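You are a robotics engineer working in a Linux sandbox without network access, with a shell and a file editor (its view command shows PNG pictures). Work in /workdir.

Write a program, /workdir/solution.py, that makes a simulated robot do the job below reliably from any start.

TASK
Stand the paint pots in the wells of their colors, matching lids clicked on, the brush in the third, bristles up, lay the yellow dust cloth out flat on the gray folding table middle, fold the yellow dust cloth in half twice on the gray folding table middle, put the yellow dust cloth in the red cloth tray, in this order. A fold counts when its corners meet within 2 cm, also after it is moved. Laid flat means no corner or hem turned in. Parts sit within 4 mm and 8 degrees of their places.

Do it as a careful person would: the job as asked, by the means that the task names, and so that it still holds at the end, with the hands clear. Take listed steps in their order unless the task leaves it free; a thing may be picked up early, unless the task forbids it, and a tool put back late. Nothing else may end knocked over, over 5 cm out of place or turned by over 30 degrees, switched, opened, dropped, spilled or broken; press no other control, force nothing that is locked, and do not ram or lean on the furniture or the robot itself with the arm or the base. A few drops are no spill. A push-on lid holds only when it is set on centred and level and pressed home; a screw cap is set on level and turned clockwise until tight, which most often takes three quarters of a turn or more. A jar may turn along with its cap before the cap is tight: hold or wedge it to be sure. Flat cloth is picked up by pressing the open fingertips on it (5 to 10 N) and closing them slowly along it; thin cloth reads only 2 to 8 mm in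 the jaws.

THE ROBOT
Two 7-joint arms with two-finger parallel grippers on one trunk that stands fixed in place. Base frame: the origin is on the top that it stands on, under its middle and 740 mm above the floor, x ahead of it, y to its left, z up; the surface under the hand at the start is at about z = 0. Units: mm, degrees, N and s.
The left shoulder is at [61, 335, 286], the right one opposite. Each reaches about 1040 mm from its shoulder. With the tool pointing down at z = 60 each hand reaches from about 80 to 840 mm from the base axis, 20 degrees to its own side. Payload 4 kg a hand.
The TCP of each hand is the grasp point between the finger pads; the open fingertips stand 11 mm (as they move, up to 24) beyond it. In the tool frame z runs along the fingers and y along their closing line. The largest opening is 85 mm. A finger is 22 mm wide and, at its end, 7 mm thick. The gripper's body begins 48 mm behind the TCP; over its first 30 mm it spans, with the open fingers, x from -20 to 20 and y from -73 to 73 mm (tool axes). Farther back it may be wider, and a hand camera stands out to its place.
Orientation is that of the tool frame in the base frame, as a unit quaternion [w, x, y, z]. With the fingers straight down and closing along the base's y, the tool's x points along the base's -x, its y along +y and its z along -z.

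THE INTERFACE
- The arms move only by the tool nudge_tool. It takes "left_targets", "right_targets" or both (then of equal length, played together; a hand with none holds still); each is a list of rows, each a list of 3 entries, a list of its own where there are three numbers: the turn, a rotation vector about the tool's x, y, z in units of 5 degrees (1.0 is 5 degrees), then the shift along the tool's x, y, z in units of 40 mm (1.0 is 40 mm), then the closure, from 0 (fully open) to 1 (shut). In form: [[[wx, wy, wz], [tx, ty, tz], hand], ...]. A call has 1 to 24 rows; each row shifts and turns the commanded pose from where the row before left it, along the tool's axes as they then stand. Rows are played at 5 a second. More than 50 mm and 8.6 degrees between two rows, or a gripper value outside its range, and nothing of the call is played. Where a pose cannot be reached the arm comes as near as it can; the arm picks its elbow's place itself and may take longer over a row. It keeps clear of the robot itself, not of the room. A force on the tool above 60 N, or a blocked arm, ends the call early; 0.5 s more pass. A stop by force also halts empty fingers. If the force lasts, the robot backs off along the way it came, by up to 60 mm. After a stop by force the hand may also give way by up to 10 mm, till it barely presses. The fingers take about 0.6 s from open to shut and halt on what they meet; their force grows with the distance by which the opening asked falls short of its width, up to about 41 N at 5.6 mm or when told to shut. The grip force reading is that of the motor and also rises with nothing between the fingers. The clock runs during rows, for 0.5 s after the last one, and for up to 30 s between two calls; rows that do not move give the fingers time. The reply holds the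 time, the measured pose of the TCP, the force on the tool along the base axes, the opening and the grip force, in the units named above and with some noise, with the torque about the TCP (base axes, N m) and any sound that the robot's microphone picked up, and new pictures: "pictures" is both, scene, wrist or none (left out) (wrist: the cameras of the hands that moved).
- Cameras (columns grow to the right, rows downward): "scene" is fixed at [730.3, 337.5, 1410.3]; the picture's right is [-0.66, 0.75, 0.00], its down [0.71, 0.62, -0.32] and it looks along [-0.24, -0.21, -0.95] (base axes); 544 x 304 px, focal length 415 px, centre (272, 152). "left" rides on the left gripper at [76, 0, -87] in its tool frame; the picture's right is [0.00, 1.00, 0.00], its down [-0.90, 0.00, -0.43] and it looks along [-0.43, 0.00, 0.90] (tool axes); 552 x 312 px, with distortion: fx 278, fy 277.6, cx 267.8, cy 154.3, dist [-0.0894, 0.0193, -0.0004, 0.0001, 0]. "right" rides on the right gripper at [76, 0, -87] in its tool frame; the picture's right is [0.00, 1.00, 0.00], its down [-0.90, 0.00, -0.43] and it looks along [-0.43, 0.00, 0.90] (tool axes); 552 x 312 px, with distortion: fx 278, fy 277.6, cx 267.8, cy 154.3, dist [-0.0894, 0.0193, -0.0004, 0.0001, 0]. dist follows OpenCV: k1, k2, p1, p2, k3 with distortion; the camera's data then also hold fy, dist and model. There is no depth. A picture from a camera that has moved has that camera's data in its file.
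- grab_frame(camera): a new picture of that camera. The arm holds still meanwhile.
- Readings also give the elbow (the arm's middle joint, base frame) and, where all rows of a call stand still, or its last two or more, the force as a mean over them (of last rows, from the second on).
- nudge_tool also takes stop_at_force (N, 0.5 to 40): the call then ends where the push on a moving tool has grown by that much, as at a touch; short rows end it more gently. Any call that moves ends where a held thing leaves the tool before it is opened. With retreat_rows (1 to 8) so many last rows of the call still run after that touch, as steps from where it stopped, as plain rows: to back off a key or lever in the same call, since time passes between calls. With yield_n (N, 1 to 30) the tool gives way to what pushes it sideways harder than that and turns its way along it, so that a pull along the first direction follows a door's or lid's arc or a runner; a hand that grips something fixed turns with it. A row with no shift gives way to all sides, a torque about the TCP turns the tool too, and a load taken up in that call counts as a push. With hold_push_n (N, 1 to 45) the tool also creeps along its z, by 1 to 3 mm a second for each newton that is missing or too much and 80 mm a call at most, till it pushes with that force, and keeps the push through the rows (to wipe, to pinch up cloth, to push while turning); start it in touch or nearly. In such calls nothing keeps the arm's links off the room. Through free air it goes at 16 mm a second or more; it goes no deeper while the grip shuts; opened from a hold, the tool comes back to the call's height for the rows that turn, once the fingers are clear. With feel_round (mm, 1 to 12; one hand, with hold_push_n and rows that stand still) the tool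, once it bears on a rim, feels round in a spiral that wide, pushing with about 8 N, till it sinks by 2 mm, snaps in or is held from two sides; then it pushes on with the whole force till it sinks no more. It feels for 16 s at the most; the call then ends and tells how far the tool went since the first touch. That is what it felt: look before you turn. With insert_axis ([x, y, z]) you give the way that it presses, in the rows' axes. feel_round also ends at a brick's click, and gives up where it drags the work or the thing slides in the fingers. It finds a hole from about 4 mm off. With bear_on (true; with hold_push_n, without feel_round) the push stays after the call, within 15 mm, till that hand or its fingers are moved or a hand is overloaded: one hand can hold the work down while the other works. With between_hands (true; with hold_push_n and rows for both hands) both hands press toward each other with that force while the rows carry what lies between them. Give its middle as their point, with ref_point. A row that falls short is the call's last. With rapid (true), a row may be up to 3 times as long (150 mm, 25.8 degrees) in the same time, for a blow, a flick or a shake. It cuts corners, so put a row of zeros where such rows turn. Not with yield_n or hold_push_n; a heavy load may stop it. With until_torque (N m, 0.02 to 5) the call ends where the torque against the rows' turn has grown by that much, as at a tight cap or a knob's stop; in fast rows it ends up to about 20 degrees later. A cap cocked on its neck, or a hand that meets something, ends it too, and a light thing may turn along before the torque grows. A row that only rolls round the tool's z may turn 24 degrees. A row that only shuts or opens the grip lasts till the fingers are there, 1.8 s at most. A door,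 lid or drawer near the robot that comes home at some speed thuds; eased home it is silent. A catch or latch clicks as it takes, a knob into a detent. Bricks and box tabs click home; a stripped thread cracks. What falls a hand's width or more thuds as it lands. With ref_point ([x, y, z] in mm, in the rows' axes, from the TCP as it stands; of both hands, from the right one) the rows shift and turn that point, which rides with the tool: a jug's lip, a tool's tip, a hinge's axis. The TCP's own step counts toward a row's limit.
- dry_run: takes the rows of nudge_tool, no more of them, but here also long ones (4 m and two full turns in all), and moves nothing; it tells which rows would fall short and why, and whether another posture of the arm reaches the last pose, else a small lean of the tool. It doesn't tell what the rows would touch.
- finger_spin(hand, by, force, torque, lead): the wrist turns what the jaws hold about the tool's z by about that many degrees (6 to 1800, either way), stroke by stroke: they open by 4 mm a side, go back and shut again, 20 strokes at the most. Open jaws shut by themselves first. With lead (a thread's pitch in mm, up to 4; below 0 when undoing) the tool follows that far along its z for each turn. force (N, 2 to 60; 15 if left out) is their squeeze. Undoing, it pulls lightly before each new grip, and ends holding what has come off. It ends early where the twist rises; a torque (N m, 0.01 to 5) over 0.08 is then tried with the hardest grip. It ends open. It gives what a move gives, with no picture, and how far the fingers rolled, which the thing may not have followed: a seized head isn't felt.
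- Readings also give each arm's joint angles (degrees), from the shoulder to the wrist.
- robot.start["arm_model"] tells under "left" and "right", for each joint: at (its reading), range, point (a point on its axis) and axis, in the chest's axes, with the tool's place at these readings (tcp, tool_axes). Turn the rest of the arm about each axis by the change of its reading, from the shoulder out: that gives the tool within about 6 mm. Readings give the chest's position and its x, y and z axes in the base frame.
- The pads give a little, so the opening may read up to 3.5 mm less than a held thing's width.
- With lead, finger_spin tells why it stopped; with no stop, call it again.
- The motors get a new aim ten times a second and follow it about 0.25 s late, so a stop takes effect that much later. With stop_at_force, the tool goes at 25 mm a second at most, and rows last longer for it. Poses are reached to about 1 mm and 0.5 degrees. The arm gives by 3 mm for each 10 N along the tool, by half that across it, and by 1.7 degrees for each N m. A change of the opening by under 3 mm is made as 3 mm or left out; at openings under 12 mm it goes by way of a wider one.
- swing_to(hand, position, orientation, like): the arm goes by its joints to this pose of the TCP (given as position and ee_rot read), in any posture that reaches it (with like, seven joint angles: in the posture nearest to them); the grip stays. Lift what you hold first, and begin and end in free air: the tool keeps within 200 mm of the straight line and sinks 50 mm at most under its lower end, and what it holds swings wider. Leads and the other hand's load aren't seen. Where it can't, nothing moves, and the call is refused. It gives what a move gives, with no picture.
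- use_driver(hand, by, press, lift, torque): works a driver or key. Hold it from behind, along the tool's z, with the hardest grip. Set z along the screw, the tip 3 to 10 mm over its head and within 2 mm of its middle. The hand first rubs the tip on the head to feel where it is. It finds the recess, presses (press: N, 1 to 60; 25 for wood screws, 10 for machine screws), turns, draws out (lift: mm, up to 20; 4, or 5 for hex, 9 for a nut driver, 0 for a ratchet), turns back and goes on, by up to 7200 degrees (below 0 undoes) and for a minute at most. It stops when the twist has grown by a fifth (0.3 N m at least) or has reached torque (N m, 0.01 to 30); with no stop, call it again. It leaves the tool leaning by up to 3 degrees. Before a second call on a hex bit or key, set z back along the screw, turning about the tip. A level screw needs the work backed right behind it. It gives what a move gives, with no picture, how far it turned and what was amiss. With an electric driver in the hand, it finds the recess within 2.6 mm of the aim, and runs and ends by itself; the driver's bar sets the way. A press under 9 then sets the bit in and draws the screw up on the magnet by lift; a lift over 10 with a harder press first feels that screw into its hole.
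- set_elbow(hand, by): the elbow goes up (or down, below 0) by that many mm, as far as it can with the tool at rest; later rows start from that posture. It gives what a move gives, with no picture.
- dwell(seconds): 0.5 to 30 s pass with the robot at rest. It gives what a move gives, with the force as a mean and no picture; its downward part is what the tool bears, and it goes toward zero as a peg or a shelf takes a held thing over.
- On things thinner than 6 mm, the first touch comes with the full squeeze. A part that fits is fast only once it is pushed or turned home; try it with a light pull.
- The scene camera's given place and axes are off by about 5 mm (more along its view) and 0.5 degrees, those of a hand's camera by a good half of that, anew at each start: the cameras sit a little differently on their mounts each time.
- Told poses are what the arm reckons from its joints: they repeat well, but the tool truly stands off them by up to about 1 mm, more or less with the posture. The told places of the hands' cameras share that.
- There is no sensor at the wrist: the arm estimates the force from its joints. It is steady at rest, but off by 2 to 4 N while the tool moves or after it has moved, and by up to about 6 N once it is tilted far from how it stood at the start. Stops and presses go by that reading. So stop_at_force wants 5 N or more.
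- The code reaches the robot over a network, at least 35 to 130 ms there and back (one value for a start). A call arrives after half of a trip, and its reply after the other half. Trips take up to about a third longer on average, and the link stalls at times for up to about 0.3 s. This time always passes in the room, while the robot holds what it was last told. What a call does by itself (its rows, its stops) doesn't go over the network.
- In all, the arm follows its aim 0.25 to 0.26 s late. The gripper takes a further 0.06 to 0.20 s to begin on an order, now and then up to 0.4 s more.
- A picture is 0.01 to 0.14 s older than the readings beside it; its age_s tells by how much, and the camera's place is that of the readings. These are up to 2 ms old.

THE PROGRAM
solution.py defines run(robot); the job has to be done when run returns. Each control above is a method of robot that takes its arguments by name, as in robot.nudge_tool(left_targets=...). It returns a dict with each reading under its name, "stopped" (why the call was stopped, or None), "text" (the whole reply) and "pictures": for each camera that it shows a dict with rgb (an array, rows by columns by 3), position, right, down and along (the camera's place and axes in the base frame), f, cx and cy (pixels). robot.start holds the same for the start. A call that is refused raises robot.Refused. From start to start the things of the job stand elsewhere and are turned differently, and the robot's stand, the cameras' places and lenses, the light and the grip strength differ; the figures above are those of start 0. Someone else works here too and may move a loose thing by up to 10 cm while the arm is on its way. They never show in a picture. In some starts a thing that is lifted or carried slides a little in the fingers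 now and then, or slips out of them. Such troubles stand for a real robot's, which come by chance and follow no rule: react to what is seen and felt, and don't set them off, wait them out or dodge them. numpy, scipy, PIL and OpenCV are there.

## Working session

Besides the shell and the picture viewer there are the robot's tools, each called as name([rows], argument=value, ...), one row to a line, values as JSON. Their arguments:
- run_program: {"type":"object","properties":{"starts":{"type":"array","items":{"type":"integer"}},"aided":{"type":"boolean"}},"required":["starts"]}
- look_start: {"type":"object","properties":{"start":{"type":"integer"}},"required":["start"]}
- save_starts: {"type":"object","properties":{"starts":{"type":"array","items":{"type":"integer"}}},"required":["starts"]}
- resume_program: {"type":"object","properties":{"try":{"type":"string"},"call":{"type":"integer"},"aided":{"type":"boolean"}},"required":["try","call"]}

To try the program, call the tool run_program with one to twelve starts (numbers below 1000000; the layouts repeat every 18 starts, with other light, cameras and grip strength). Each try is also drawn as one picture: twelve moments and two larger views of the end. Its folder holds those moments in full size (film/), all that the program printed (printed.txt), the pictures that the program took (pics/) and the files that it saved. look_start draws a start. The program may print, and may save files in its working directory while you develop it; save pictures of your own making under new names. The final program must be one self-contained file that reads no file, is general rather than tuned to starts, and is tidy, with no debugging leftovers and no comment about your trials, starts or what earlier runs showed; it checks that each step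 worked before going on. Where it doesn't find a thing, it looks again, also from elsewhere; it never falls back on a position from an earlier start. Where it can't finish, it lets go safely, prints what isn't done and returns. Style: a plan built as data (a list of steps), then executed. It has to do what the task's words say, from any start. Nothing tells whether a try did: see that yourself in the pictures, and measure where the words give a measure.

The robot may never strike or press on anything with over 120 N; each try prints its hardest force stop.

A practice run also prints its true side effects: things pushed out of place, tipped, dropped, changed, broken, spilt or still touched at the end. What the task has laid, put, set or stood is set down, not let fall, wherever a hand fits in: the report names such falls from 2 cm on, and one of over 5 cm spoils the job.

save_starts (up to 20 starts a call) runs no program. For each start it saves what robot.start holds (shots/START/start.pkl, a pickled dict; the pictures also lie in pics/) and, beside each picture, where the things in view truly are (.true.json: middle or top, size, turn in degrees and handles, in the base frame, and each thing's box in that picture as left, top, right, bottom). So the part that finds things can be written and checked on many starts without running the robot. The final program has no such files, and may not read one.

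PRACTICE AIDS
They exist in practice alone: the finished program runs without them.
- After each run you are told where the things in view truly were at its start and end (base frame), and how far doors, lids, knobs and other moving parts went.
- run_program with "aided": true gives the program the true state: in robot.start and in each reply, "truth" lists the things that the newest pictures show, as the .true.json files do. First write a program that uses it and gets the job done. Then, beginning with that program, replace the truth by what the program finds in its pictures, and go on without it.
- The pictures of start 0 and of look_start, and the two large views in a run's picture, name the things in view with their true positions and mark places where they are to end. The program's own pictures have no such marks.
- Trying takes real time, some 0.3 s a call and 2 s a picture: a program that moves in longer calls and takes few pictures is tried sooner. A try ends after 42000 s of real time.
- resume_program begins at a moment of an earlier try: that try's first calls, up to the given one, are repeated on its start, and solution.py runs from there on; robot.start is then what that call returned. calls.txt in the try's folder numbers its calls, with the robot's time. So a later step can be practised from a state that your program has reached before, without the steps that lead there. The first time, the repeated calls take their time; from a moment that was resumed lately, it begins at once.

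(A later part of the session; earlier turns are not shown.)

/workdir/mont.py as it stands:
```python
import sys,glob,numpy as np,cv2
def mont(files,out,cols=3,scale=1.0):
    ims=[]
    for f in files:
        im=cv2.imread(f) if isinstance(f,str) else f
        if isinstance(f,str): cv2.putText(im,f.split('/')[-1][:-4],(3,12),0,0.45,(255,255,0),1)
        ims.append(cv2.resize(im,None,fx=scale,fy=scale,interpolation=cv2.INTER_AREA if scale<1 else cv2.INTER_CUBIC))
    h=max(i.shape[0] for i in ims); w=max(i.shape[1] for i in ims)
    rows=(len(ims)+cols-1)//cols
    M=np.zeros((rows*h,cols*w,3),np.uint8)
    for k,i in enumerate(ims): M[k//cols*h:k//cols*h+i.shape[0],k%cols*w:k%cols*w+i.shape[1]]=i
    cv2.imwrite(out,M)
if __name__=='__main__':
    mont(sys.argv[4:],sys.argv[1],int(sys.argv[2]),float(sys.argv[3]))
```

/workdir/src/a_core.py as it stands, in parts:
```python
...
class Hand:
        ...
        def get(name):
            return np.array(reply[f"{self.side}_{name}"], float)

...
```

run_program(starts=[12,30,48,66,84,102,120,138,156,174,192,210], aided=true)

```text
start 12: the program ran to its end; ended at 134 s after 59 calls; force stops 0; side effects: none; picture: runs/010_start12/film.png
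truly, at the start (base frame, mm): cream paint pot middle [630.0, 234.0, 25.0], turned -31.0 degrees; green paint pot middle [548.0, 400.0, 25.0], turned 113.0 degrees; stubby touch-up brush middle [502.0, 121.0, 46.0], turned -142.0 degrees; cream pot lid middle [675.0, 363.0, 7.0], turned 12.0 degrees; green pot lid middle [458.0, 334.0, 7.0], turned 153.0 degrees; yellow dust cloth middle [278.0, 47.0, 18.0], its own corners [[327.0, 94.0, 1.0], [197.0, 115.0, 1.0], [180.0, -45.0, 2.0], [403.0, -5.0, 1.0]], 34% lying open; gray folding table middle top [250.0, 100.0, 0.0], turned -180.0 degrees; red cloth tray inside top [587.0, -51.0, 4.0], turned -162.0 degrees; red cloth tray middle [587.0, -51.0, 15.0], turned -162.0 degrees; pot holder middle [650.0, 134.0, 11.0], turned -180.0 degrees
truly, at the end (base frame, mm): cream paint pot middle [630.0, 234.0, 25.0], turned -31.0 degrees; green paint pot middle [548.0, 400.0, 25.0], turned 113.0 degrees; stubby touch-up brush middle [502.0, 121.0, 46.0], turned -142.0 degrees; cream pot lid middle [675.0, 363.0, 7.0], turned 12.0 degrees; green pot lid middle [458.0, 334.0, 7.0], turned 153.0 degrees; yellow dust cloth middle [585.0, -65.0, 22.0], its own corners [[478.0, -7.0, 20.0], [579.0, -73.0, 8.0], [619.0, -66.0, 5.0], [490.0, -12.0, 16.0]], 26% lying open; gray folding table middle top [250.0, 100.0, 0.0], turned -180.0 degrees; red cloth tray inside top [587.0, -51.0, 4.0], turned -162.0 degrees; red cloth tray middle [587.0, -51.0, 15.0], turned -162.0 degrees; pot holder middle [650.0, 134.0, 11.0], turned -180.0 degrees

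start 30: the program ran to its end; ended at 131 s after 66 calls; force stops 0; side effects: none; picture: runs/010_start30/film.png
truly, at the start (base frame, mm): cream paint pot middle [631.0, 234.0, 25.0], turned -31.0 degrees; green paint pot middle [548.0, 400.0, 25.0], turned 113.0 degrees; stubby touch-up brush middle [502.0, 121.0, 46.0], turned -142.0 degrees; cream pot lid middle [675.0, 363.0, 7.0], turned 12.0 degrees; green pot lid middle [458.0, 334.0, 7.0], turned 153.0 degrees; yellow dust cloth middle [278.0, 47.0, 18.0], its own corners [[327.0, 94.0, 1.0], [197.0, 115.0, 1.0], [180.0, -45.0, 2.0], [403.0, -5.0, 1.0]], 34% lying open; gray folding table middle top [250.0, 100.0, 0.0], turned 180.0 degrees; red cloth tray inside top [587.0, -51.0, 4.0], turned -162.0 degrees; red cloth tray middle [587.0, -51.0, 15.0], turned -162.0 degrees; pot holder middle [650.0, 134.0, 11.0], turned 180.0 degrees
truly, at the end (base frame, mm): cream paint pot middle [631.0, 234.0, 25.0], turned -31.0 degrees; green paint pot middle [548.0, 400.0, 25.0], turned 113.0 degrees; stubby touch-up brush middle [502.0, 121.0, 46.0], turned -142.0 degrees; cream pot lid middle [675.0, 363.0, 7.0], turned 12.0 degrees; green pot lid middle [458.0, 334.0, 7.0], turned 153.0 degrees; yellow dust cloth middle [579.0, -52.0, 12.0], its own corners [[487.0, -26.0, 5.0], [480.0, -15.0, 14.0], [480.0, -26.0, 13.0], [498.0, -82.0, 8.0]], 28% lying open; gray folding table middle top [250.0, 100.0, 0.0], turned 180.0 degrees; red cloth tray inside top [587.0, -51.0, 4.0], turned -162.0 degrees; red cloth tray middle [587.0, -51.0, 15.0], turned -162.0 degrees; pot holder middle [650.0, 134.0, 11.0], turned 180.0 degrees
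truly, parts that move: glue gun trigger slides from 0 (shut) to 12 (open) mm: -0 at the start, -0 to -0 on the way, -0 at the end

start 48: the program ran to its end; ended at 132 s after 65 calls; force stops 0; side effects: none; picture: runs/010_start48/film.png
truly, at the start (base frame, mm): cream paint pot middle [631.0, 234.0, 25.0], turned -31.0 degrees; green paint pot middle [548.0, 400.0, 25.0], turned 113.0 degrees; stubby touch-up brush middle [502.0, 121.0, 46.0], turned -142.0 degrees; cream pot lid middle [675.0, 363.0, 7.0], turned 12.0 degrees; green pot lid middle [458.0, 334.0, 7.0], turned 153.0 degrees; yellow dust cloth middle [278.0, 47.0, 18.0], its own corners [[327.0, 94.0, 1.0], [197.0, 115.0, 1.0], [180.0, -45.0, 2.0], [403.0, -5.0, 1.0]], 34% lying open; red cloth tray inside top [587.0, -51.0, 4.0], turned -162.0 degrees; red cloth tray middle [587.0, -51.0, 15.0], turned -162.0 degrees; pot holder middle [650.0, 134.0, 11.0], turned 180.0 degrees
truly, at the end (base frame, mm): cream paint pot middle [631.0, 234.0, 25.0], turned -31.0 degrees; green paint pot middle [548.0, 400.0, 25.0], turned 113.0 degrees; stubby touch-up brush middle [502.0, 121.0, 46.0], turned -142.0 degrees; cream pot lid middle [675.0, 363.0, 7.0], turned 12.0 degrees; green pot lid middle [458.0, 334.0, 7.0], turned 153.0 degrees; yellow dust cloth middle [582.0, -48.0, 14.0], its own corners [[520.0, -120.0, 25.0], [517.0, -23.0, 5.0], [542.0, -138.0, 7.0], [514.0, -124.0, 25.0]], 26% lying open; gray folding table middle top [250.0, 100.0, 0.0], turned 180.0 degrees; red cloth tray inside top [587.0, -51.0, 4.0], turned -162.0 degrees; red cloth tray middle [587.0, -51.0, 15.0], turned -162.0 degrees; pot holder middle [650.0, 134.0, 11.0], turned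 180.0 degrees

start 66: the program ran to its end; ended at 133 s after 67 calls; force stops 0; side effects: none; picture: runs/010_start66/film.png
truly, at the start (base frame, mm): cream paint pot middle [631.0, 234.0, 25.0], turned -31.0 degrees; green paint pot middle [548.0, 400.0, 25.0], turned 113.0 degrees; stubby touch-up brush middle [502.0, 121.0, 46.0], turned -142.0 degrees; cream pot lid middle [675.0, 363.0, 7.0], turned 12.0 degrees; green pot lid middle [458.0, 334.0, 7.0], turned 153.0 degrees; yellow dust cloth middle [278.0, 47.0, 18.0], its own corners [[327.0, 94.0, 1.0], [197.0, 115.0, 1.0], [180.0, -45.0, 2.0], [403.0, -5.0, 1.0]], 34% lying open; red cloth tray inside top [587.0, -51.0, 4.0], turned -162.0 degrees; red cloth tray middle [587.0, -51.0, 15.0], turned -162.0 degrees; pot holder middle [650.0, 134.0, 11.0], turned 180.0 degrees
truly, at the end (base frame, mm): cream paint pot middle [631.0, 234.0, 25.0], turned -31.0 degrees; green paint pot middle [548.0, 400.0, 25.0], turned 113.0 degrees; stubby touch-up brush middle [502.0, 121.0, 46.0], turned -142.0 degrees; cream pot lid middle [675.0, 363.0, 7.0], turned 12.0 degrees; green pot lid middle [458.0, 334.0, 7.0], turned 153.0 degrees; yellow dust cloth middle [569.0, -75.0, 19.0], its own corners [[491.0, -12.0, 5.0], [494.0, -8.0, 19.0], [493.0, -15.0, 11.0], [570.0, -65.0, 6.0]], 26% lying open; gray folding table middle top [250.0, 100.0, 0.0], turned 180.0 degrees; red cloth tray inside top [587.0, -51.0, 4.0], turned -162.0 degrees; red cloth tray middle [587.0, -51.0, 15.0], turned -162.0 degrees; pot holder middle [650.0, 134.0, 11.0], turned 180.0 degrees
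truly, parts that move: glue gun trigger slides from 0 (shut) to 12 (open) mm: -0 at the start, -0 to -0 on the way, -0 at the end

start 84: the program ran to its end; ended at 128 s after 62 calls; force stops 0; side effects: none; picture: runs/010_start84/film.png
truly, at the start (base frame, mm): cream paint pot middle [631.0, 234.0, 25.0], turned -31.0 degrees; green paint pot middle [548.0, 400.0, 25.0], turned 113.0 degrees; stubby touch-up brush middle [502.0, 121.0, 46.0], turned -142.0 degrees; cream pot lid middle [675.0, 363.0, 7.0], turned 12.0 degrees; green pot lid middle [458.0, 334.0, 7.0], turned 153.0 degrees; yellow dust cloth middle [278.0, 47.0, 18.0], its own corners [[327.0, 94.0, 1.0], [197.0, 115.0, 1.0], [180.0, -45.0, 2.0], [403.0, -5.0, 1.0]], 34% lying open; gray folding table middle top [250.0, 100.0, 0.0], turned 180.0 degrees; red cloth tray inside top [587.0, -51.0, 4.0], turned -162.0 degrees; red cloth tray middle [587.0, -51.0, 15.0], turned -162.0 degrees; pot holder middle [650.0, 134.0, 11.0], turned 180.0 degrees
truly, at the end (base frame, mm): cream paint pot middle [631.0, 234.0, 25.0], turned -31.0 degrees; green paint pot middle [548.0, 400.0, 25.0], turned 113.0 degrees; stubby touch-up brush middle [502.0, 121.0, 46.0], turned -142.0 degrees; cream pot lid middle [675.0, 363.0, 7.0], turned 12.0 degrees; green pot lid middle [458.0, 334.0, 7.0], turned 153.0 degrees; yellow dust cloth middle [574.0, -51.0, 12.0], its own corners [[474.0, -4.0, 21.0], [492.0, -90.0, 5.0], [496.0, -38.0, 17.0], [496.0, 5.0, 19.0]], 31% lying open; gray folding table middle top [250.0, 100.0, 0.0], turned 180.0 degrees; red cloth tray inside top [587.0, -51.0, 4.0], turned -162.0 degrees; red cloth tray middle [587.0, -51.0, 15.0], turned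 -162.0 degrees; pot holder middle [650.0, 134.0, 11.0], turned 180.0 degrees
truly, parts that move: glue gun trigger slides from 0 (shut) to 12 (open) mm: -0 at the start, -0 to -0 on the way, -0 at the end

start 102: the program ran to its end; ended at 130 s after 65 calls; force stops 0; side effects: none; picture: runs/010_start102/film.png
truly, at the start (base frame, mm): cream paint pot middle [630.0, 234.0, 25.0], turned -31.0 degrees; green paint pot middle [548.0, 400.0, 25.0], turned 113.0 degrees; stubby touch-up brush middle [502.0, 121.0, 46.0], turned -142.0 degrees; cream pot lid middle [675.0, 363.0, 7.0], turned 12.0 degrees; green pot lid middle [458.0, 334.0, 7.0], turned 153.0 degrees; yellow dust cloth middle [278.0, 47.0, 18.0], its own corners [[327.0, 94.0, 1.0], [197.0, 115.0, 1.0], [180.0, -45.0, 2.0], [403.0, -5.0, 1.0]], 34% lying open; red cloth tray inside top [587.0, -51.0, 4.0], turned -162.0 degrees; red cloth tray middle [587.0, -51.0, 15.0], turned -162.0 degrees; pot holder middle [650.0, 134.0, 11.0], turned -180.0 degrees
truly, at the end (base frame, mm): cream paint pot middle [630.0, 234.0, 25.0], turned -31.0 degrees; green paint pot middle [548.0, 400.0, 25.0], turned 113.0 degrees; stubby touch-up brush middle [502.0, 121.0, 46.0], turned -142.0 degrees; cream pot lid middle [675.0, 363.0, 7.0], turned 12.0 degrees; green pot lid middle [458.0, 334.0, 7.0], turned 153.0 degrees; yellow dust cloth middle [574.0, -71.0, 13.0], its own corners [[489.0, -21.0, 8.0], [490.0, -7.0, 14.0], [486.0, -11.0, 15.0], [503.0, -88.0, 16.0]], 28% lying open; gray folding table middle top [250.0, 100.0, 0.0], turned -180.0 degrees; red cloth tray inside top [587.0, -51.0, 4.0], turned -162.0 degrees; red cloth tray middle [587.0, -51.0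, 15.0], turned -162.0 degrees; pot holder middle [650.0, 134.0, 11.0], turned -180.0 degrees

start 120: the program ran to its end; ended at 126 s after 62 calls; force stops 0; side effects: none; picture: runs/010_start120/film.png
truly, at the start (base frame, mm): cream paint pot middle [631.0, 234.0, 25.0], turned -31.0 degrees; green paint pot middle [548.0, 400.0, 25.0], turned 113.0 degrees; stubby touch-up brush middle [502.0, 121.0, 46.0], turned -142.0 degrees; cream pot lid middle [675.0, 363.0, 7.0], turned 12.0 degrees; green pot lid middle [458.0, 334.0, 7.0], turned 153.0 degrees; yellow dust cloth middle [278.0, 47.0, 18.0], its own corners [[327.0, 94.0, 1.0], [197.0, 115.0, 1.0], [180.0, -45.0, 2.0], [403.0, -5.0, 1.0]], 34% lying open; red cloth tray inside top [587.0, -51.0, 4.0], turned -162.0 degrees; red cloth tray middle [587.0, -51.0, 15.0], turned -162.0 degrees; pot holder middle [650.0, 134.0, 11.0], turned 180.0 degrees
truly, at the end (base frame, mm): cream paint pot middle [631.0, 234.0, 25.0], turned -31.0 degrees; green paint pot middle [548.0, 400.0, 25.0], turned 113.0 degrees; stubby touch-up brush middle [502.0, 121.0, 46.0], turned -142.0 degrees; cream pot lid middle [675.0, 363.0, 7.0], turned 12.0 degrees; green pot lid middle [458.0, 334.0, 7.0], turned 153.0 degrees; yellow dust cloth middle [564.0, -50.0, 14.0], its own corners [[540.0, -142.0, 35.0], [541.0, -53.0, 5.0], [531.0, -138.0, 5.0], [536.0, -143.0, 21.0]], 25% lying open; gray folding table middle top [250.0, 100.0, 0.0], turned 180.0 degrees; red cloth tray inside top [587.0, -51.0, 4.0], turned -162.0 degrees; red cloth tray middle [587.0, -51.0, 15.0], turned -162.0 degrees; pot holder middle [650.0, 134.0, 11.0], turned 180.0 degrees

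start 138: the program ran to its end; ended at 132 s after 66 calls; force stops 0; side effects: none; picture: runs/010_start138/film.png
truly, at the start (base frame, mm): cream paint pot middle [631.0, 234.0, 25.0], turned -31.0 degrees; green paint pot middle [548.0, 400.0, 25.0], turned 113.0 degrees; stubby touch-up brush middle [502.0, 121.0, 46.0], turned -142.0 degrees; cream pot lid middle [675.0, 363.0, 7.0], turned 12.0 degrees; green pot lid middle [458.0, 334.0, 7.0], turned 153.0 degrees; yellow dust cloth middle [278.0, 47.0, 18.0], its own corners [[327.0, 94.0, 1.0], [197.0, 115.0, 1.0], [180.0, -45.0, 2.0], [403.0, -5.0, 1.0]], 34% lying open; gray folding table middle top [250.0, 100.0, 0.0], turned 180.0 degrees; red cloth tray inside top [587.0, -51.0, 4.0], turned -162.0 degrees; red cloth tray middle [587.0, -51.0, 15.0], turned -162.0 degrees; pot holder middle [650.0, 134.0, 11.0], turned 180.0 degrees
truly, at the end (base frame, mm): cream paint pot middle [631.0, 234.0, 25.0], turned -31.0 degrees; green paint pot middle [548.0, 400.0, 25.0], turned 113.0 degrees; stubby touch-up brush middle [502.0, 121.0, 46.0], turned -142.0 degrees; cream pot lid middle [675.0, 363.0, 7.0], turned 12.0 degrees; green pot lid middle [458.0, 334.0, 7.0], turned 153.0 degrees; yellow dust cloth middle [576.0, -55.0, 12.0], its own corners [[481.0, -8.0, 5.0], [492.0, -21.0, 23.0], [491.0, -17.0, 27.0], [496.0, -108.0, 8.0]], 30% lying open; gray folding table middle top [250.0, 100.0, 0.0], turned 180.0 degrees; red cloth tray inside top [587.0, -51.0, 4.0], turned -162.0 degrees; red cloth tray middle [587.0, -51.0, 15.0], turned -162.0 degrees; pot holder middle [650.0, 134.0, 11.0], turned 180.0 degrees
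truly, parts that move: glue gun trigger slides from 0 (shut) to 12 (open) mm: -0 at the start, -0 to -0 on the way, -0 at the end

start 156: the program ran to its end; ended at 132 s after 56 calls; force stops 0; side effects: none; picture: runs/010_start156/film.png
truly, at the start (base frame, mm): cream paint pot middle [631.0, 234.0, 25.0], turned -31.0 degrees; green paint pot middle [548.0, 400.0, 25.0], turned 113.0 degrees; stubby touch-up brush middle [502.0, 121.0, 46.0], turned -142.0 degrees; cream pot lid middle [675.0, 363.0, 7.0], turned 12.0 degrees; green pot lid middle [458.0, 334.0, 7.0], turned 153.0 degrees; yellow dust cloth middle [278.0, 47.0, 18.0], its own corners [[327.0, 94.0, 1.0], [197.0, 115.0, 1.0], [180.0, -45.0, 2.0], [403.0, -5.0, 1.0]], 34% lying open; red cloth tray inside top [587.0, -51.0, 4.0], turned -162.0 degrees; red cloth tray middle [587.0, -51.0, 15.0], turned -162.0 degrees; pot holder middle [650.0, 134.0, 11.0], turned 180.0 degrees
truly, at the end (base frame, mm): cream paint pot middle [631.0, 234.0, 25.0], turned -31.0 degrees; green paint pot middle [548.0, 400.0, 25.0], turned 113.0 degrees; stubby touch-up brush middle [502.0, 121.0, 46.0], turned -142.0 degrees; cream pot lid middle [675.0, 363.0, 7.0], turned 12.0 degrees; green pot lid middle [458.0, 334.0, 7.0], turned 153.0 degrees; yellow dust cloth middle [582.0, -49.0, 13.0], its own corners [[504.0, 20.0, 7.0], [633.0, 39.0, 32.0], [631.0, 41.0, 31.0], [633.0, 24.0, 5.0]], 26% lying open; gray folding table middle top [250.0, 100.0, 0.0], turned 180.0 degrees; red cloth tray inside top [587.0, -51.0, 4.0], turned -162.0 degrees; red cloth tray middle [587.0, -51.0, 15.0], turned -162.0 degrees; pot holder middle [650.0, 134.0, 11.0], turned 180.0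 degrees
truly, parts that move: glue gun trigger slides from 0 (shut) to 12 (open) mm: -0 at the start, -0 to -0 on the way, -0 at the end

start 174: the program ran to its end; ended at 137 s after 61 calls; force stops 0; side effects: none; picture: runs/010_start174/film.png
truly, at the start (base frame, mm): cream paint pot middle [630.0, 234.0, 25.0], turned -31.0 degrees; green paint pot middle [548.0, 400.0, 25.0], turned 113.0 degrees; stubby touch-up brush middle [502.0, 121.0, 46.0], turned -142.0 degrees; cream pot lid middle [675.0, 363.0, 7.0], turned 12.0 degrees; green pot lid middle [458.0, 334.0, 7.0], turned 153.0 degrees; yellow dust cloth middle [278.0, 47.0, 18.0], its own corners [[327.0, 94.0, 1.0], [197.0, 115.0, 1.0], [180.0, -45.0, 2.0], [403.0, -5.0, 1.0]], 34% lying open; gray folding table middle top [250.0, 100.0, 0.0], turned -180.0 degrees; red cloth tray inside top [587.0, -51.0, 4.0], turned -162.0 degrees; red cloth tray middle [587.0, -51.0, 15.0], turned -162.0 degrees; pot holder middle [650.0, 134.0, 11.0], turned -180.0 degrees
truly, at the end (base frame, mm): cream paint pot middle [630.0, 234.0, 25.0], turned -31.0 degrees; green paint pot middle [548.0, 400.0, 25.0], turned 113.0 degrees; stubby touch-up brush middle [502.0, 121.0, 46.0], turned -142.0 degrees; cream pot lid middle [675.0, 363.0, 7.0], turned 12.0 degrees; green pot lid middle [458.0, 334.0, 7.0], turned 153.0 degrees; yellow dust cloth middle [561.0, -48.0, 11.0], its own corners [[476.0, -7.0, 10.0], [503.0, -26.0, 5.0], [485.0, -1.0, 5.0], [487.0, 1.0, 15.0]], 26% lying open; gray folding table middle top [250.0, 100.0, 0.0], turned -180.0 degrees; red cloth tray inside top [587.0, -51.0, 4.0], turned -162.0 degrees; red cloth tray middle [587.0, -51.0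, 15.0], turned -162.0 degrees; pot holder middle [650.0, 134.0, 11.0], turned -180.0 degrees

start 192: the program ran to its end; ended at 126 s after 58 calls; force stops 0; side effects: none; picture: runs/010_start192/film.png
truly, at the start (base frame, mm): cream paint pot middle [631.0, 234.0, 25.0], turned -31.0 degrees; green paint pot middle [548.0, 400.0, 25.0], turned 113.0 degrees; stubby touch-up brush middle [502.0, 121.0, 46.0], turned -142.0 degrees; cream pot lid middle [675.0, 363.0, 7.0], turned 12.0 degrees; green pot lid middle [458.0, 334.0, 7.0], turned 153.0 degrees; yellow dust cloth middle [278.0, 47.0, 18.0], its own corners [[327.0, 94.0, 1.0], [197.0, 115.0, 1.0], [180.0, -45.0, 2.0], [403.0, -5.0, 1.0]], 34% lying open; red cloth tray inside top [587.0, -51.0, 4.0], turned -162.0 degrees; red cloth tray middle [587.0, -51.0, 15.0], turned -162.0 degrees; pot holder middle [650.0, 134.0, 11.0], turned 180.0 degrees
truly, at the end (base frame, mm): cream paint pot middle [631.0, 234.0, 25.0], turned -31.0 degrees; green paint pot middle [548.0, 400.0, 25.0], turned 113.0 degrees; stubby touch-up brush middle [502.0, 121.0, 46.0], turned -142.0 degrees; cream pot lid middle [675.0, 363.0, 7.0], turned 12.0 degrees; green pot lid middle [458.0, 334.0, 7.0], turned 153.0 degrees; yellow dust cloth middle [525.0, -85.0, 21.0], its own corners [[449.0, -4.0, 34.0], [670.0, -12.0, 5.0], [389.0, -79.0, 12.0], [495.0, -133.0, 8.0]], 36% lying open; gray folding table middle top [250.0, 100.0, 0.0], turned 180.0 degrees; red cloth tray inside top [587.0, -51.0, 4.0], turned -162.0 degrees; red cloth tray middle [587.0, -51.0, 15.0], turned -162.0 degrees; pot holder middle [650.0, 134.0, 11.0], turned 180.0 degrees
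truly, parts that move: glue gun trigger slides from 0 (shut) to 12 (open) mm: -0 at the start, -0 to -0 on the way, -0 at the end

start 210: the program ran to its end; ended at 143 s after 63 calls; force stops 0; side effects: none; picture: runs/010_start210/film.png
truly, at the start (base frame, mm): cream paint pot middle [630.0, 234.0, 25.0], turned -31.0 degrees; green paint pot middle [548.0, 400.0, 25.0], turned 113.0 degrees; stubby touch-up brush middle [502.0, 121.0, 46.0], turned -142.0 degrees; cream pot lid middle [675.0, 363.0, 7.0], turned 12.0 degrees; green pot lid middle [458.0, 334.0, 7.0], turned 153.0 degrees; yellow dust cloth middle [278.0, 47.0, 18.0], its own corners [[327.0, 94.0, 1.0], [197.0, 115.0, 1.0], [180.0, -45.0, 2.0], [403.0, -5.0, 1.0]], 34% lying open; gray folding table middle top [250.0, 100.0, 0.0], turned -180.0 degrees; red cloth tray inside top [587.0, -51.0, 4.0], turned -162.0 degrees; red cloth tray middle [587.0, -51.0, 15.0], turned -162.0 degrees; pot holder middle [650.0, 134.0, 11.0], turned -180.0 degrees
truly, at the end (base frame, mm): cream paint pot middle [630.0, 234.0, 25.0], turned -31.0 degrees; green paint pot middle [548.0, 400.0, 25.0], turned 113.0 degrees; stubby touch-up brush middle [502.0, 121.0, 46.0], turned -142.0 degrees; cream pot lid middle [675.0, 363.0, 7.0], turned 12.0 degrees; green pot lid middle [458.0, 334.0, 7.0], turned 153.0 degrees; yellow dust cloth middle [567.0, -51.0, 8.0], its own corners [[475.0, -18.0, 14.0], [493.0, -30.0, 5.0], [480.0, -6.0, 5.0], [486.0, 1.0, 5.0]], 27% lying open; gray folding table middle top [250.0, 100.0, 0.0], turned -180.0 degrees; red cloth tray inside top [587.0, -51.0, 4.0], turned -162.0 degrees; red cloth tray middle [587.0, -51.0, 15.0],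 turned -162.0 degrees; pot holder middle [650.0, 134.0, 11.0], turned -180.0 degrees
```

```bash
cd /workdir; for s in 12 30 48 66 84 102 120 138 156 174 192 210; do echo -n "$s "; grep -h "VARIANT\|GRIP\|NO PLAN\|^RES\|left the" runs/010_start$s/log.txt | sed 's/GRIP//;s/VARIANT//;s/RES//;s/\.0\([],]\)/\1/g;s/.*left the.*/LOST/;s/, /,/g' | tr '\n' ' '; echo; done
```

```text
12  A A 0  drape1 [2.4,1.9]  fold1 [2.4,2.4]  fold1 [-5.  1.] [-5.  1.]  fold2 [2.7,2.4]  fold2 [[-7,9],[12,-10],[5,-10],[-9,12]]  tray [4.3]  tray [[-64,32],[38,-34],[78,-26],[-52,28]] 
30  B B 0  drape1 [2,2]  fold1 [2.3,2.3]  fold1 [ 3. -4.] [ 1. -6.]  fold2 [4.1,3.2]  fold2 [[-5,7],[1,-4],[7,-7],[-2,4]]  tray [3.5]  tray [[1,11],[-6,22],[-6,11],[12,-45]] 
48  C C 0  drape1 [2.4,2.4]  fold1 [2.8,2.8]  fold1 [-5.  1.] [-5.  2.]  fold2 [2.8,2.4]  fold2 [[6,9],[8,-17],[-4,-11],[-10,19]]  tray [3.6]  tray [[-3,-19],[-6,78],[19,-37],[-9,-23]] 
66  D D 0  drape1 [2.3,2]  fold1 [2.3,2.3]  fold1 [ 6. -4.] [ 1. -4.]  fold2 [3.2,2.9]  fold2 [[-9,12],[4,-6],[9,-12],[-4,8]]  tray [3.2]  tray [[-21,13],[-18,17],[-19,10],[58,-40]] 
84  A B 1  drape1 [2,2.4]  fold1 [2.4,2.4]  fold1 [-7.  1.] [-7.  1.]  fold2 [1.5,2.4]  fold2 [[-7,2],[9,-11],[4,-13],[-5,21]]  tray [4.1]  tray [[-16,28],[2,-58],[6,-6],[6,37]] 
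102  B C 1  drape1 [2.3,2]  fold1 [2.3,2.3]  fold1 [ 5. -5.] [ 1. -4.]  fold2 [3.5,2.3]  fold2 [[-5,3],[3,1],[4,-3],[-1,-2]]  tray [3.2]  tray [[-3,11],[-2,25],[-6,21],[11,-56]] 
120  C D 1  drape1 [2.4,2.4]  fold1 [2.4,2.4]  fold1 [-5.  0.] [-5.  2.]  fold2 [2.4,2.4]  fold2 [[4,5],[2,-5],[-6,-3],[0,4]]  tray [4.4,6.4]  tray [[3,-23],[4,66],[-6,-19],[-1,-24]] 
138  D A 1  drape1 [2.4,2.4]  fold1 [2.4,2.4]  fold1 [ 6. -4.] [ 2. -4.]  fold2 [4,2.8]  fold2 [[-8,10],[4,-8],[6,-8],[-2,6]]  tray [4]  tray [[-9,30],[2,18],[1,22],[6,-70]] 
156  A C 2  drape1 [2.4,2.8]  fold1 [2.8,2.4]  fold1 [-4. -4.] [-3. -2.]  fold2 [4.9,5.6]  fold2 [[10,6],[-3,-4],[-6,1],[-1,-2]]  tray [4.5]  tray [[-96,-11],[33,8],[31,10],[33,-7]] 
174  B D 2  drape1 [2.5,1.9]  fold1 [2.5,2.5]  fold1 [ 5. -3.] [ 1. -4.]  fold2 [5.3,3.7]  fold2 [[-4,-1],[3,-9],[0,2],[1,8]]  tray [4.3]  tray [[-12,1],[15,-18],[-3,7],[-1,9]] 
192  C A 2  drape1 [2,2.4]  fold1 [2.4,2.4]  fold1 [-4. -5.] [-4. -2.]  fold2 [4.8,2.4]  fold2 [[1,62],[-1,59],[-55,-62],[54,-58]]  tray [2]  tray [[-52,53],[169,45],[-112,-22],[-6,-76]] 
210  D B 2  drape1 [2.9,2.4]  fold1 [2.4,2.4]  fold1 [ 5. -4.] [ 1. -4.]  fold2 [5.5,4]  fold2 [[-6,-2],[2,-10],[-1,2],[4,10]]  tray [4.3]  tray [[-8,-5],[10,-17],[-4,7],[2,14]] 
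```

```bash
cd /workdir && cat > close.py <<'E'
import sys,pickle,numpy as np,cv2
from mont import mont
run,tags,starts=sys.argv[1],sys.argv[2].split(','),sys.argv[3:]
ims=[]
for s in starts:
    S=pickle.load(open(f'runs/{run}_start{s}/shots.pkl','rb'))
    for t in tags:
        t,_,k=t.partition(':'); L=[sh for sh in S if sh['tag']==t]
        if len(L)<=int(k or 0): ims.append(np.zeros((9,9,3),'u1')); continue
        sh=L[int(k or 0)]; im=sh['pic']['rgb'][110:260,168:368,::-1]
        im=cv2.resize(np.clip(im*1.3,0,255).astype('u1'),None,fx=1.6,fy=1.6,interpolation=cv2.INTER_CUBIC)
        cv2.putText(im,f"{s} {t} {sh['camera'][0]} {sh['opening'].get(sh['camera'],0)}",(3,12),0,.45,(255,0,0),1); ims.append(im)
mont(ims,'v/a.png',6)
E
python3 close.py 010 traya,trayb,trayc 12 30 48 66 84 102 120 138 174 210; for s in 30 102 174 210; do grep -h "^CLOTH tray[abch]\|^CLOTH fold2 " runs/010_start$s/log.txt | cut -c7-100; done
```

```text
fold2 [[229, 232, 3], [235, 221, 17], [241, 218, 7], [232, 229, 1]] open 0.27 top 24.0
traya [[229, 232, 3], [235, 221, 17], [228, 218, 8], [232, 229, 1]] open 0.27 top 17.0
trayb [[252, 186, 7], [257, 190, 21], [248, 186, 27], [240, 217, 8]] open 0.25 top 27.0
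trayc [[252, 182, 27], [257, 187, 41], [249, 183, 47], [237, 221, 6]] open 0.26 top 47.0
trayh [[516, -30, 29], [519, -24, 43], [517, -30, 48], [499, -81, 10]] open 0.26 top 48.0
fold2 [[223, 224, 3], [231, 222, 16], [232, 218, 10], [227, 219, 1]] open 0.26 top 20.0
traya [[223, 224, 3], [231, 222, 16], [232, 218, 10], [227, 219, 1]] open 0.26 top 20.0
trayb [[237, 203, 4], [245, 211, 23], [245, 209, 28], [237, 205, 2]] open 0.24 top 28.0
trayc [[235, 202, 24], [244, 210, 43], [242, 209, 49], [230, 215, 12]] open 0.25 top 49.0
trayh [[515, -32, 25], [521, -21, 44], [521, -23, 50], [503, -90, 15]] open 0.26 top 50.0
fold2 [[163, 138, 9], [170, 130, 1], [167, 141, 2], [168, 147, 7]] open 0.27 top 19.0
traya [[163, 138, 11], [170, 130, 1], [167, 141, 2], [168, 147, 9]] open 0.27 top 19.0
trayb [[211, 116, 20], [207, 111, 3], [213, 119, 6], [215, 124, 16]] open 0.24 top 34.0
trayc [[211, 112, 39], [208, 106, 22], [213, 115, 25], [216, 120, 35]] open 0.24 top 52.0
trayh [[516, -28, 41], [513, -34, 24], [518, -26, 27], [520, -20, 37]] open 0.23 top 54.0
fold2 [[165, 140, 9], [173, 131, 1], [170, 144, 2], [175, 151, 5]] open 0.27 top 21.0
traya [[165, 140, 9], [173, 131, 1], [170, 144, 2], [175, 151, 5]] open 0.27 top 21.0
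trayb [[205, 106, 29], [210, 107, 2], [216, 117, 5], [220, 126, 7]] open 0.24 top 29.0
trayc [[205, 104, 51], [210, 105, 23], [216, 116, 26], [220, 125, 29]] open 0.24 top 51.0
trayh [[510, -40, 50], [511, -37, 22], [517, -26, 25], [522, -18, 27]] open 0.24 top 50.0
```

View /workdir/v/a.png

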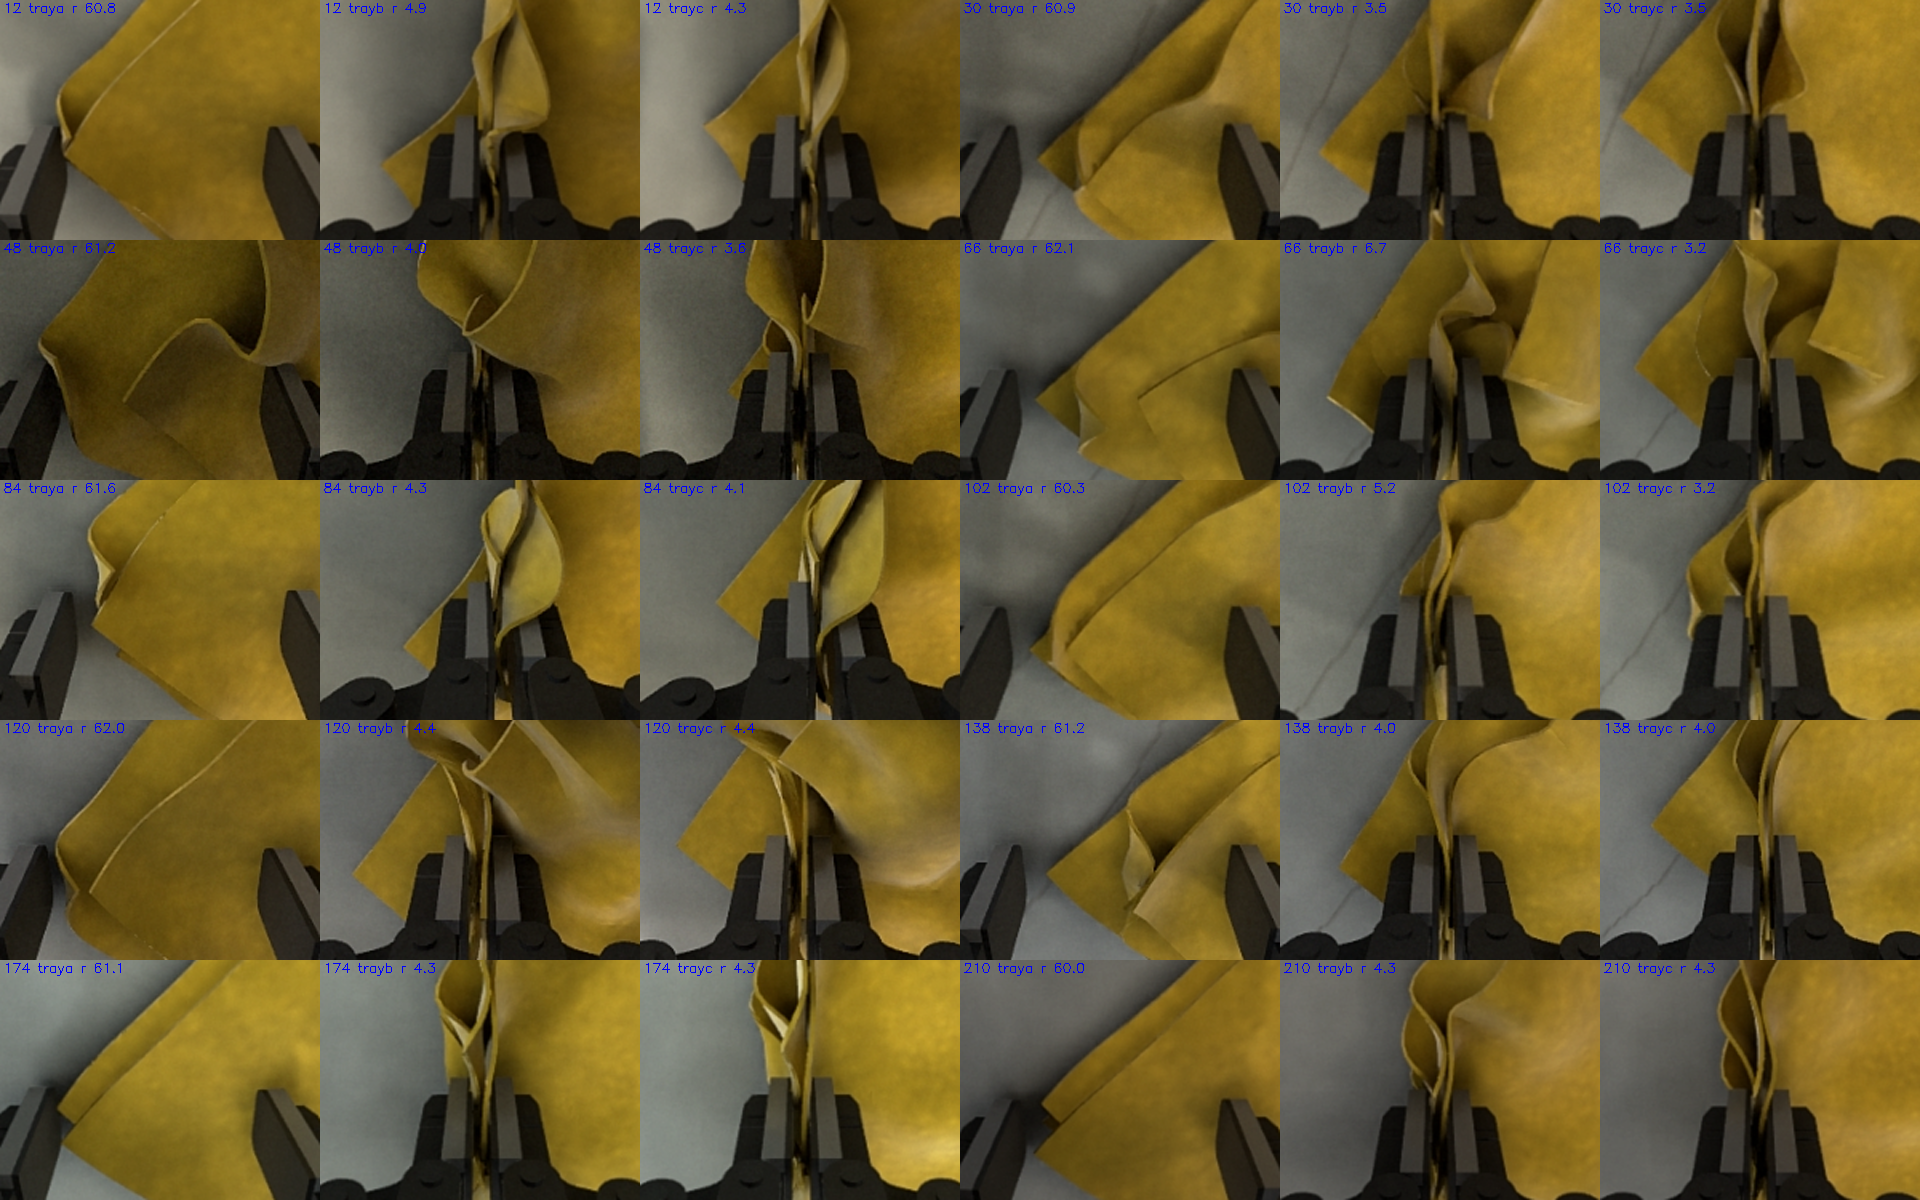

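```bash
cd /workdir && ls -la . src && wc -l src/*
```

```text
.:
total 108
drwxr-xr-x  8 agent agent  4096 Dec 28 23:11 .
drwxr-xr-x 22 root  root   4096 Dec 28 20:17 ..
-rwxr-xr-x  1 agent agent   161 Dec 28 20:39 build.sh
-rw-r--r--  1 agent agent   698 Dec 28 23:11 close.py
-rw-r--r--  1 agent agent  2312 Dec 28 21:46 fake.py
-rw-r--r--  1 agent agent   727 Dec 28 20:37 mont.py
drwxr-xr-x  2 agent agent  4096 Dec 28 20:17 pics
drwxr-xr-x 58 agent agent  4096 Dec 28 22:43 runs
drwxr-xr-x 20 agent agent  4096 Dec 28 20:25 shots
-rw-r--r--  1 agent agent  1892 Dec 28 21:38 show.py
-rw-r--r--  1 agent agent 47432 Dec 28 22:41 solution.py
drwxr-xr-x  2 agent agent  4096 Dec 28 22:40 src
drwxr-xr-x  3 agent agent  4096 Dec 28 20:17 start0
-rw-r--r--  1 agent agent  1179 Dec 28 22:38 t_fake.py
drwxr-xr-x  2 agent agent  4096 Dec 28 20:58 v

src:
total 80
drwxr-xr-x 2 agent agent  4096 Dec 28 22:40 .
drwxr-xr-x 8 agent agent  4096 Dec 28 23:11 ..
-rw-r--r-- 1 agent agent 10440 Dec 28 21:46 a_core.py
-rw-r--r-- 1 agent agent 14238 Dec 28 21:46 b_plan.py
-rw-r--r-- 1 agent agent  2317 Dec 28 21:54 dev.py
-rw-r--r-- 1 agent agent 11809 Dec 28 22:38 f_cloth.py
-rw-r--r-- 1 agent agent  5470 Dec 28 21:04 x1.py
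-rw-r--r-- 1 agent agent  4942 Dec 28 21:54 x2.py
-rw-r--r-- 1 agent agent  8628 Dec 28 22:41 x3.py
  251 src/a_core.py
  257 src/b_plan.py
   40 src/dev.py
  214 src/f_cloth.py
   94 src/x1.py
   77 src/x2.py
  127 src/x3.py
 1060 total
```

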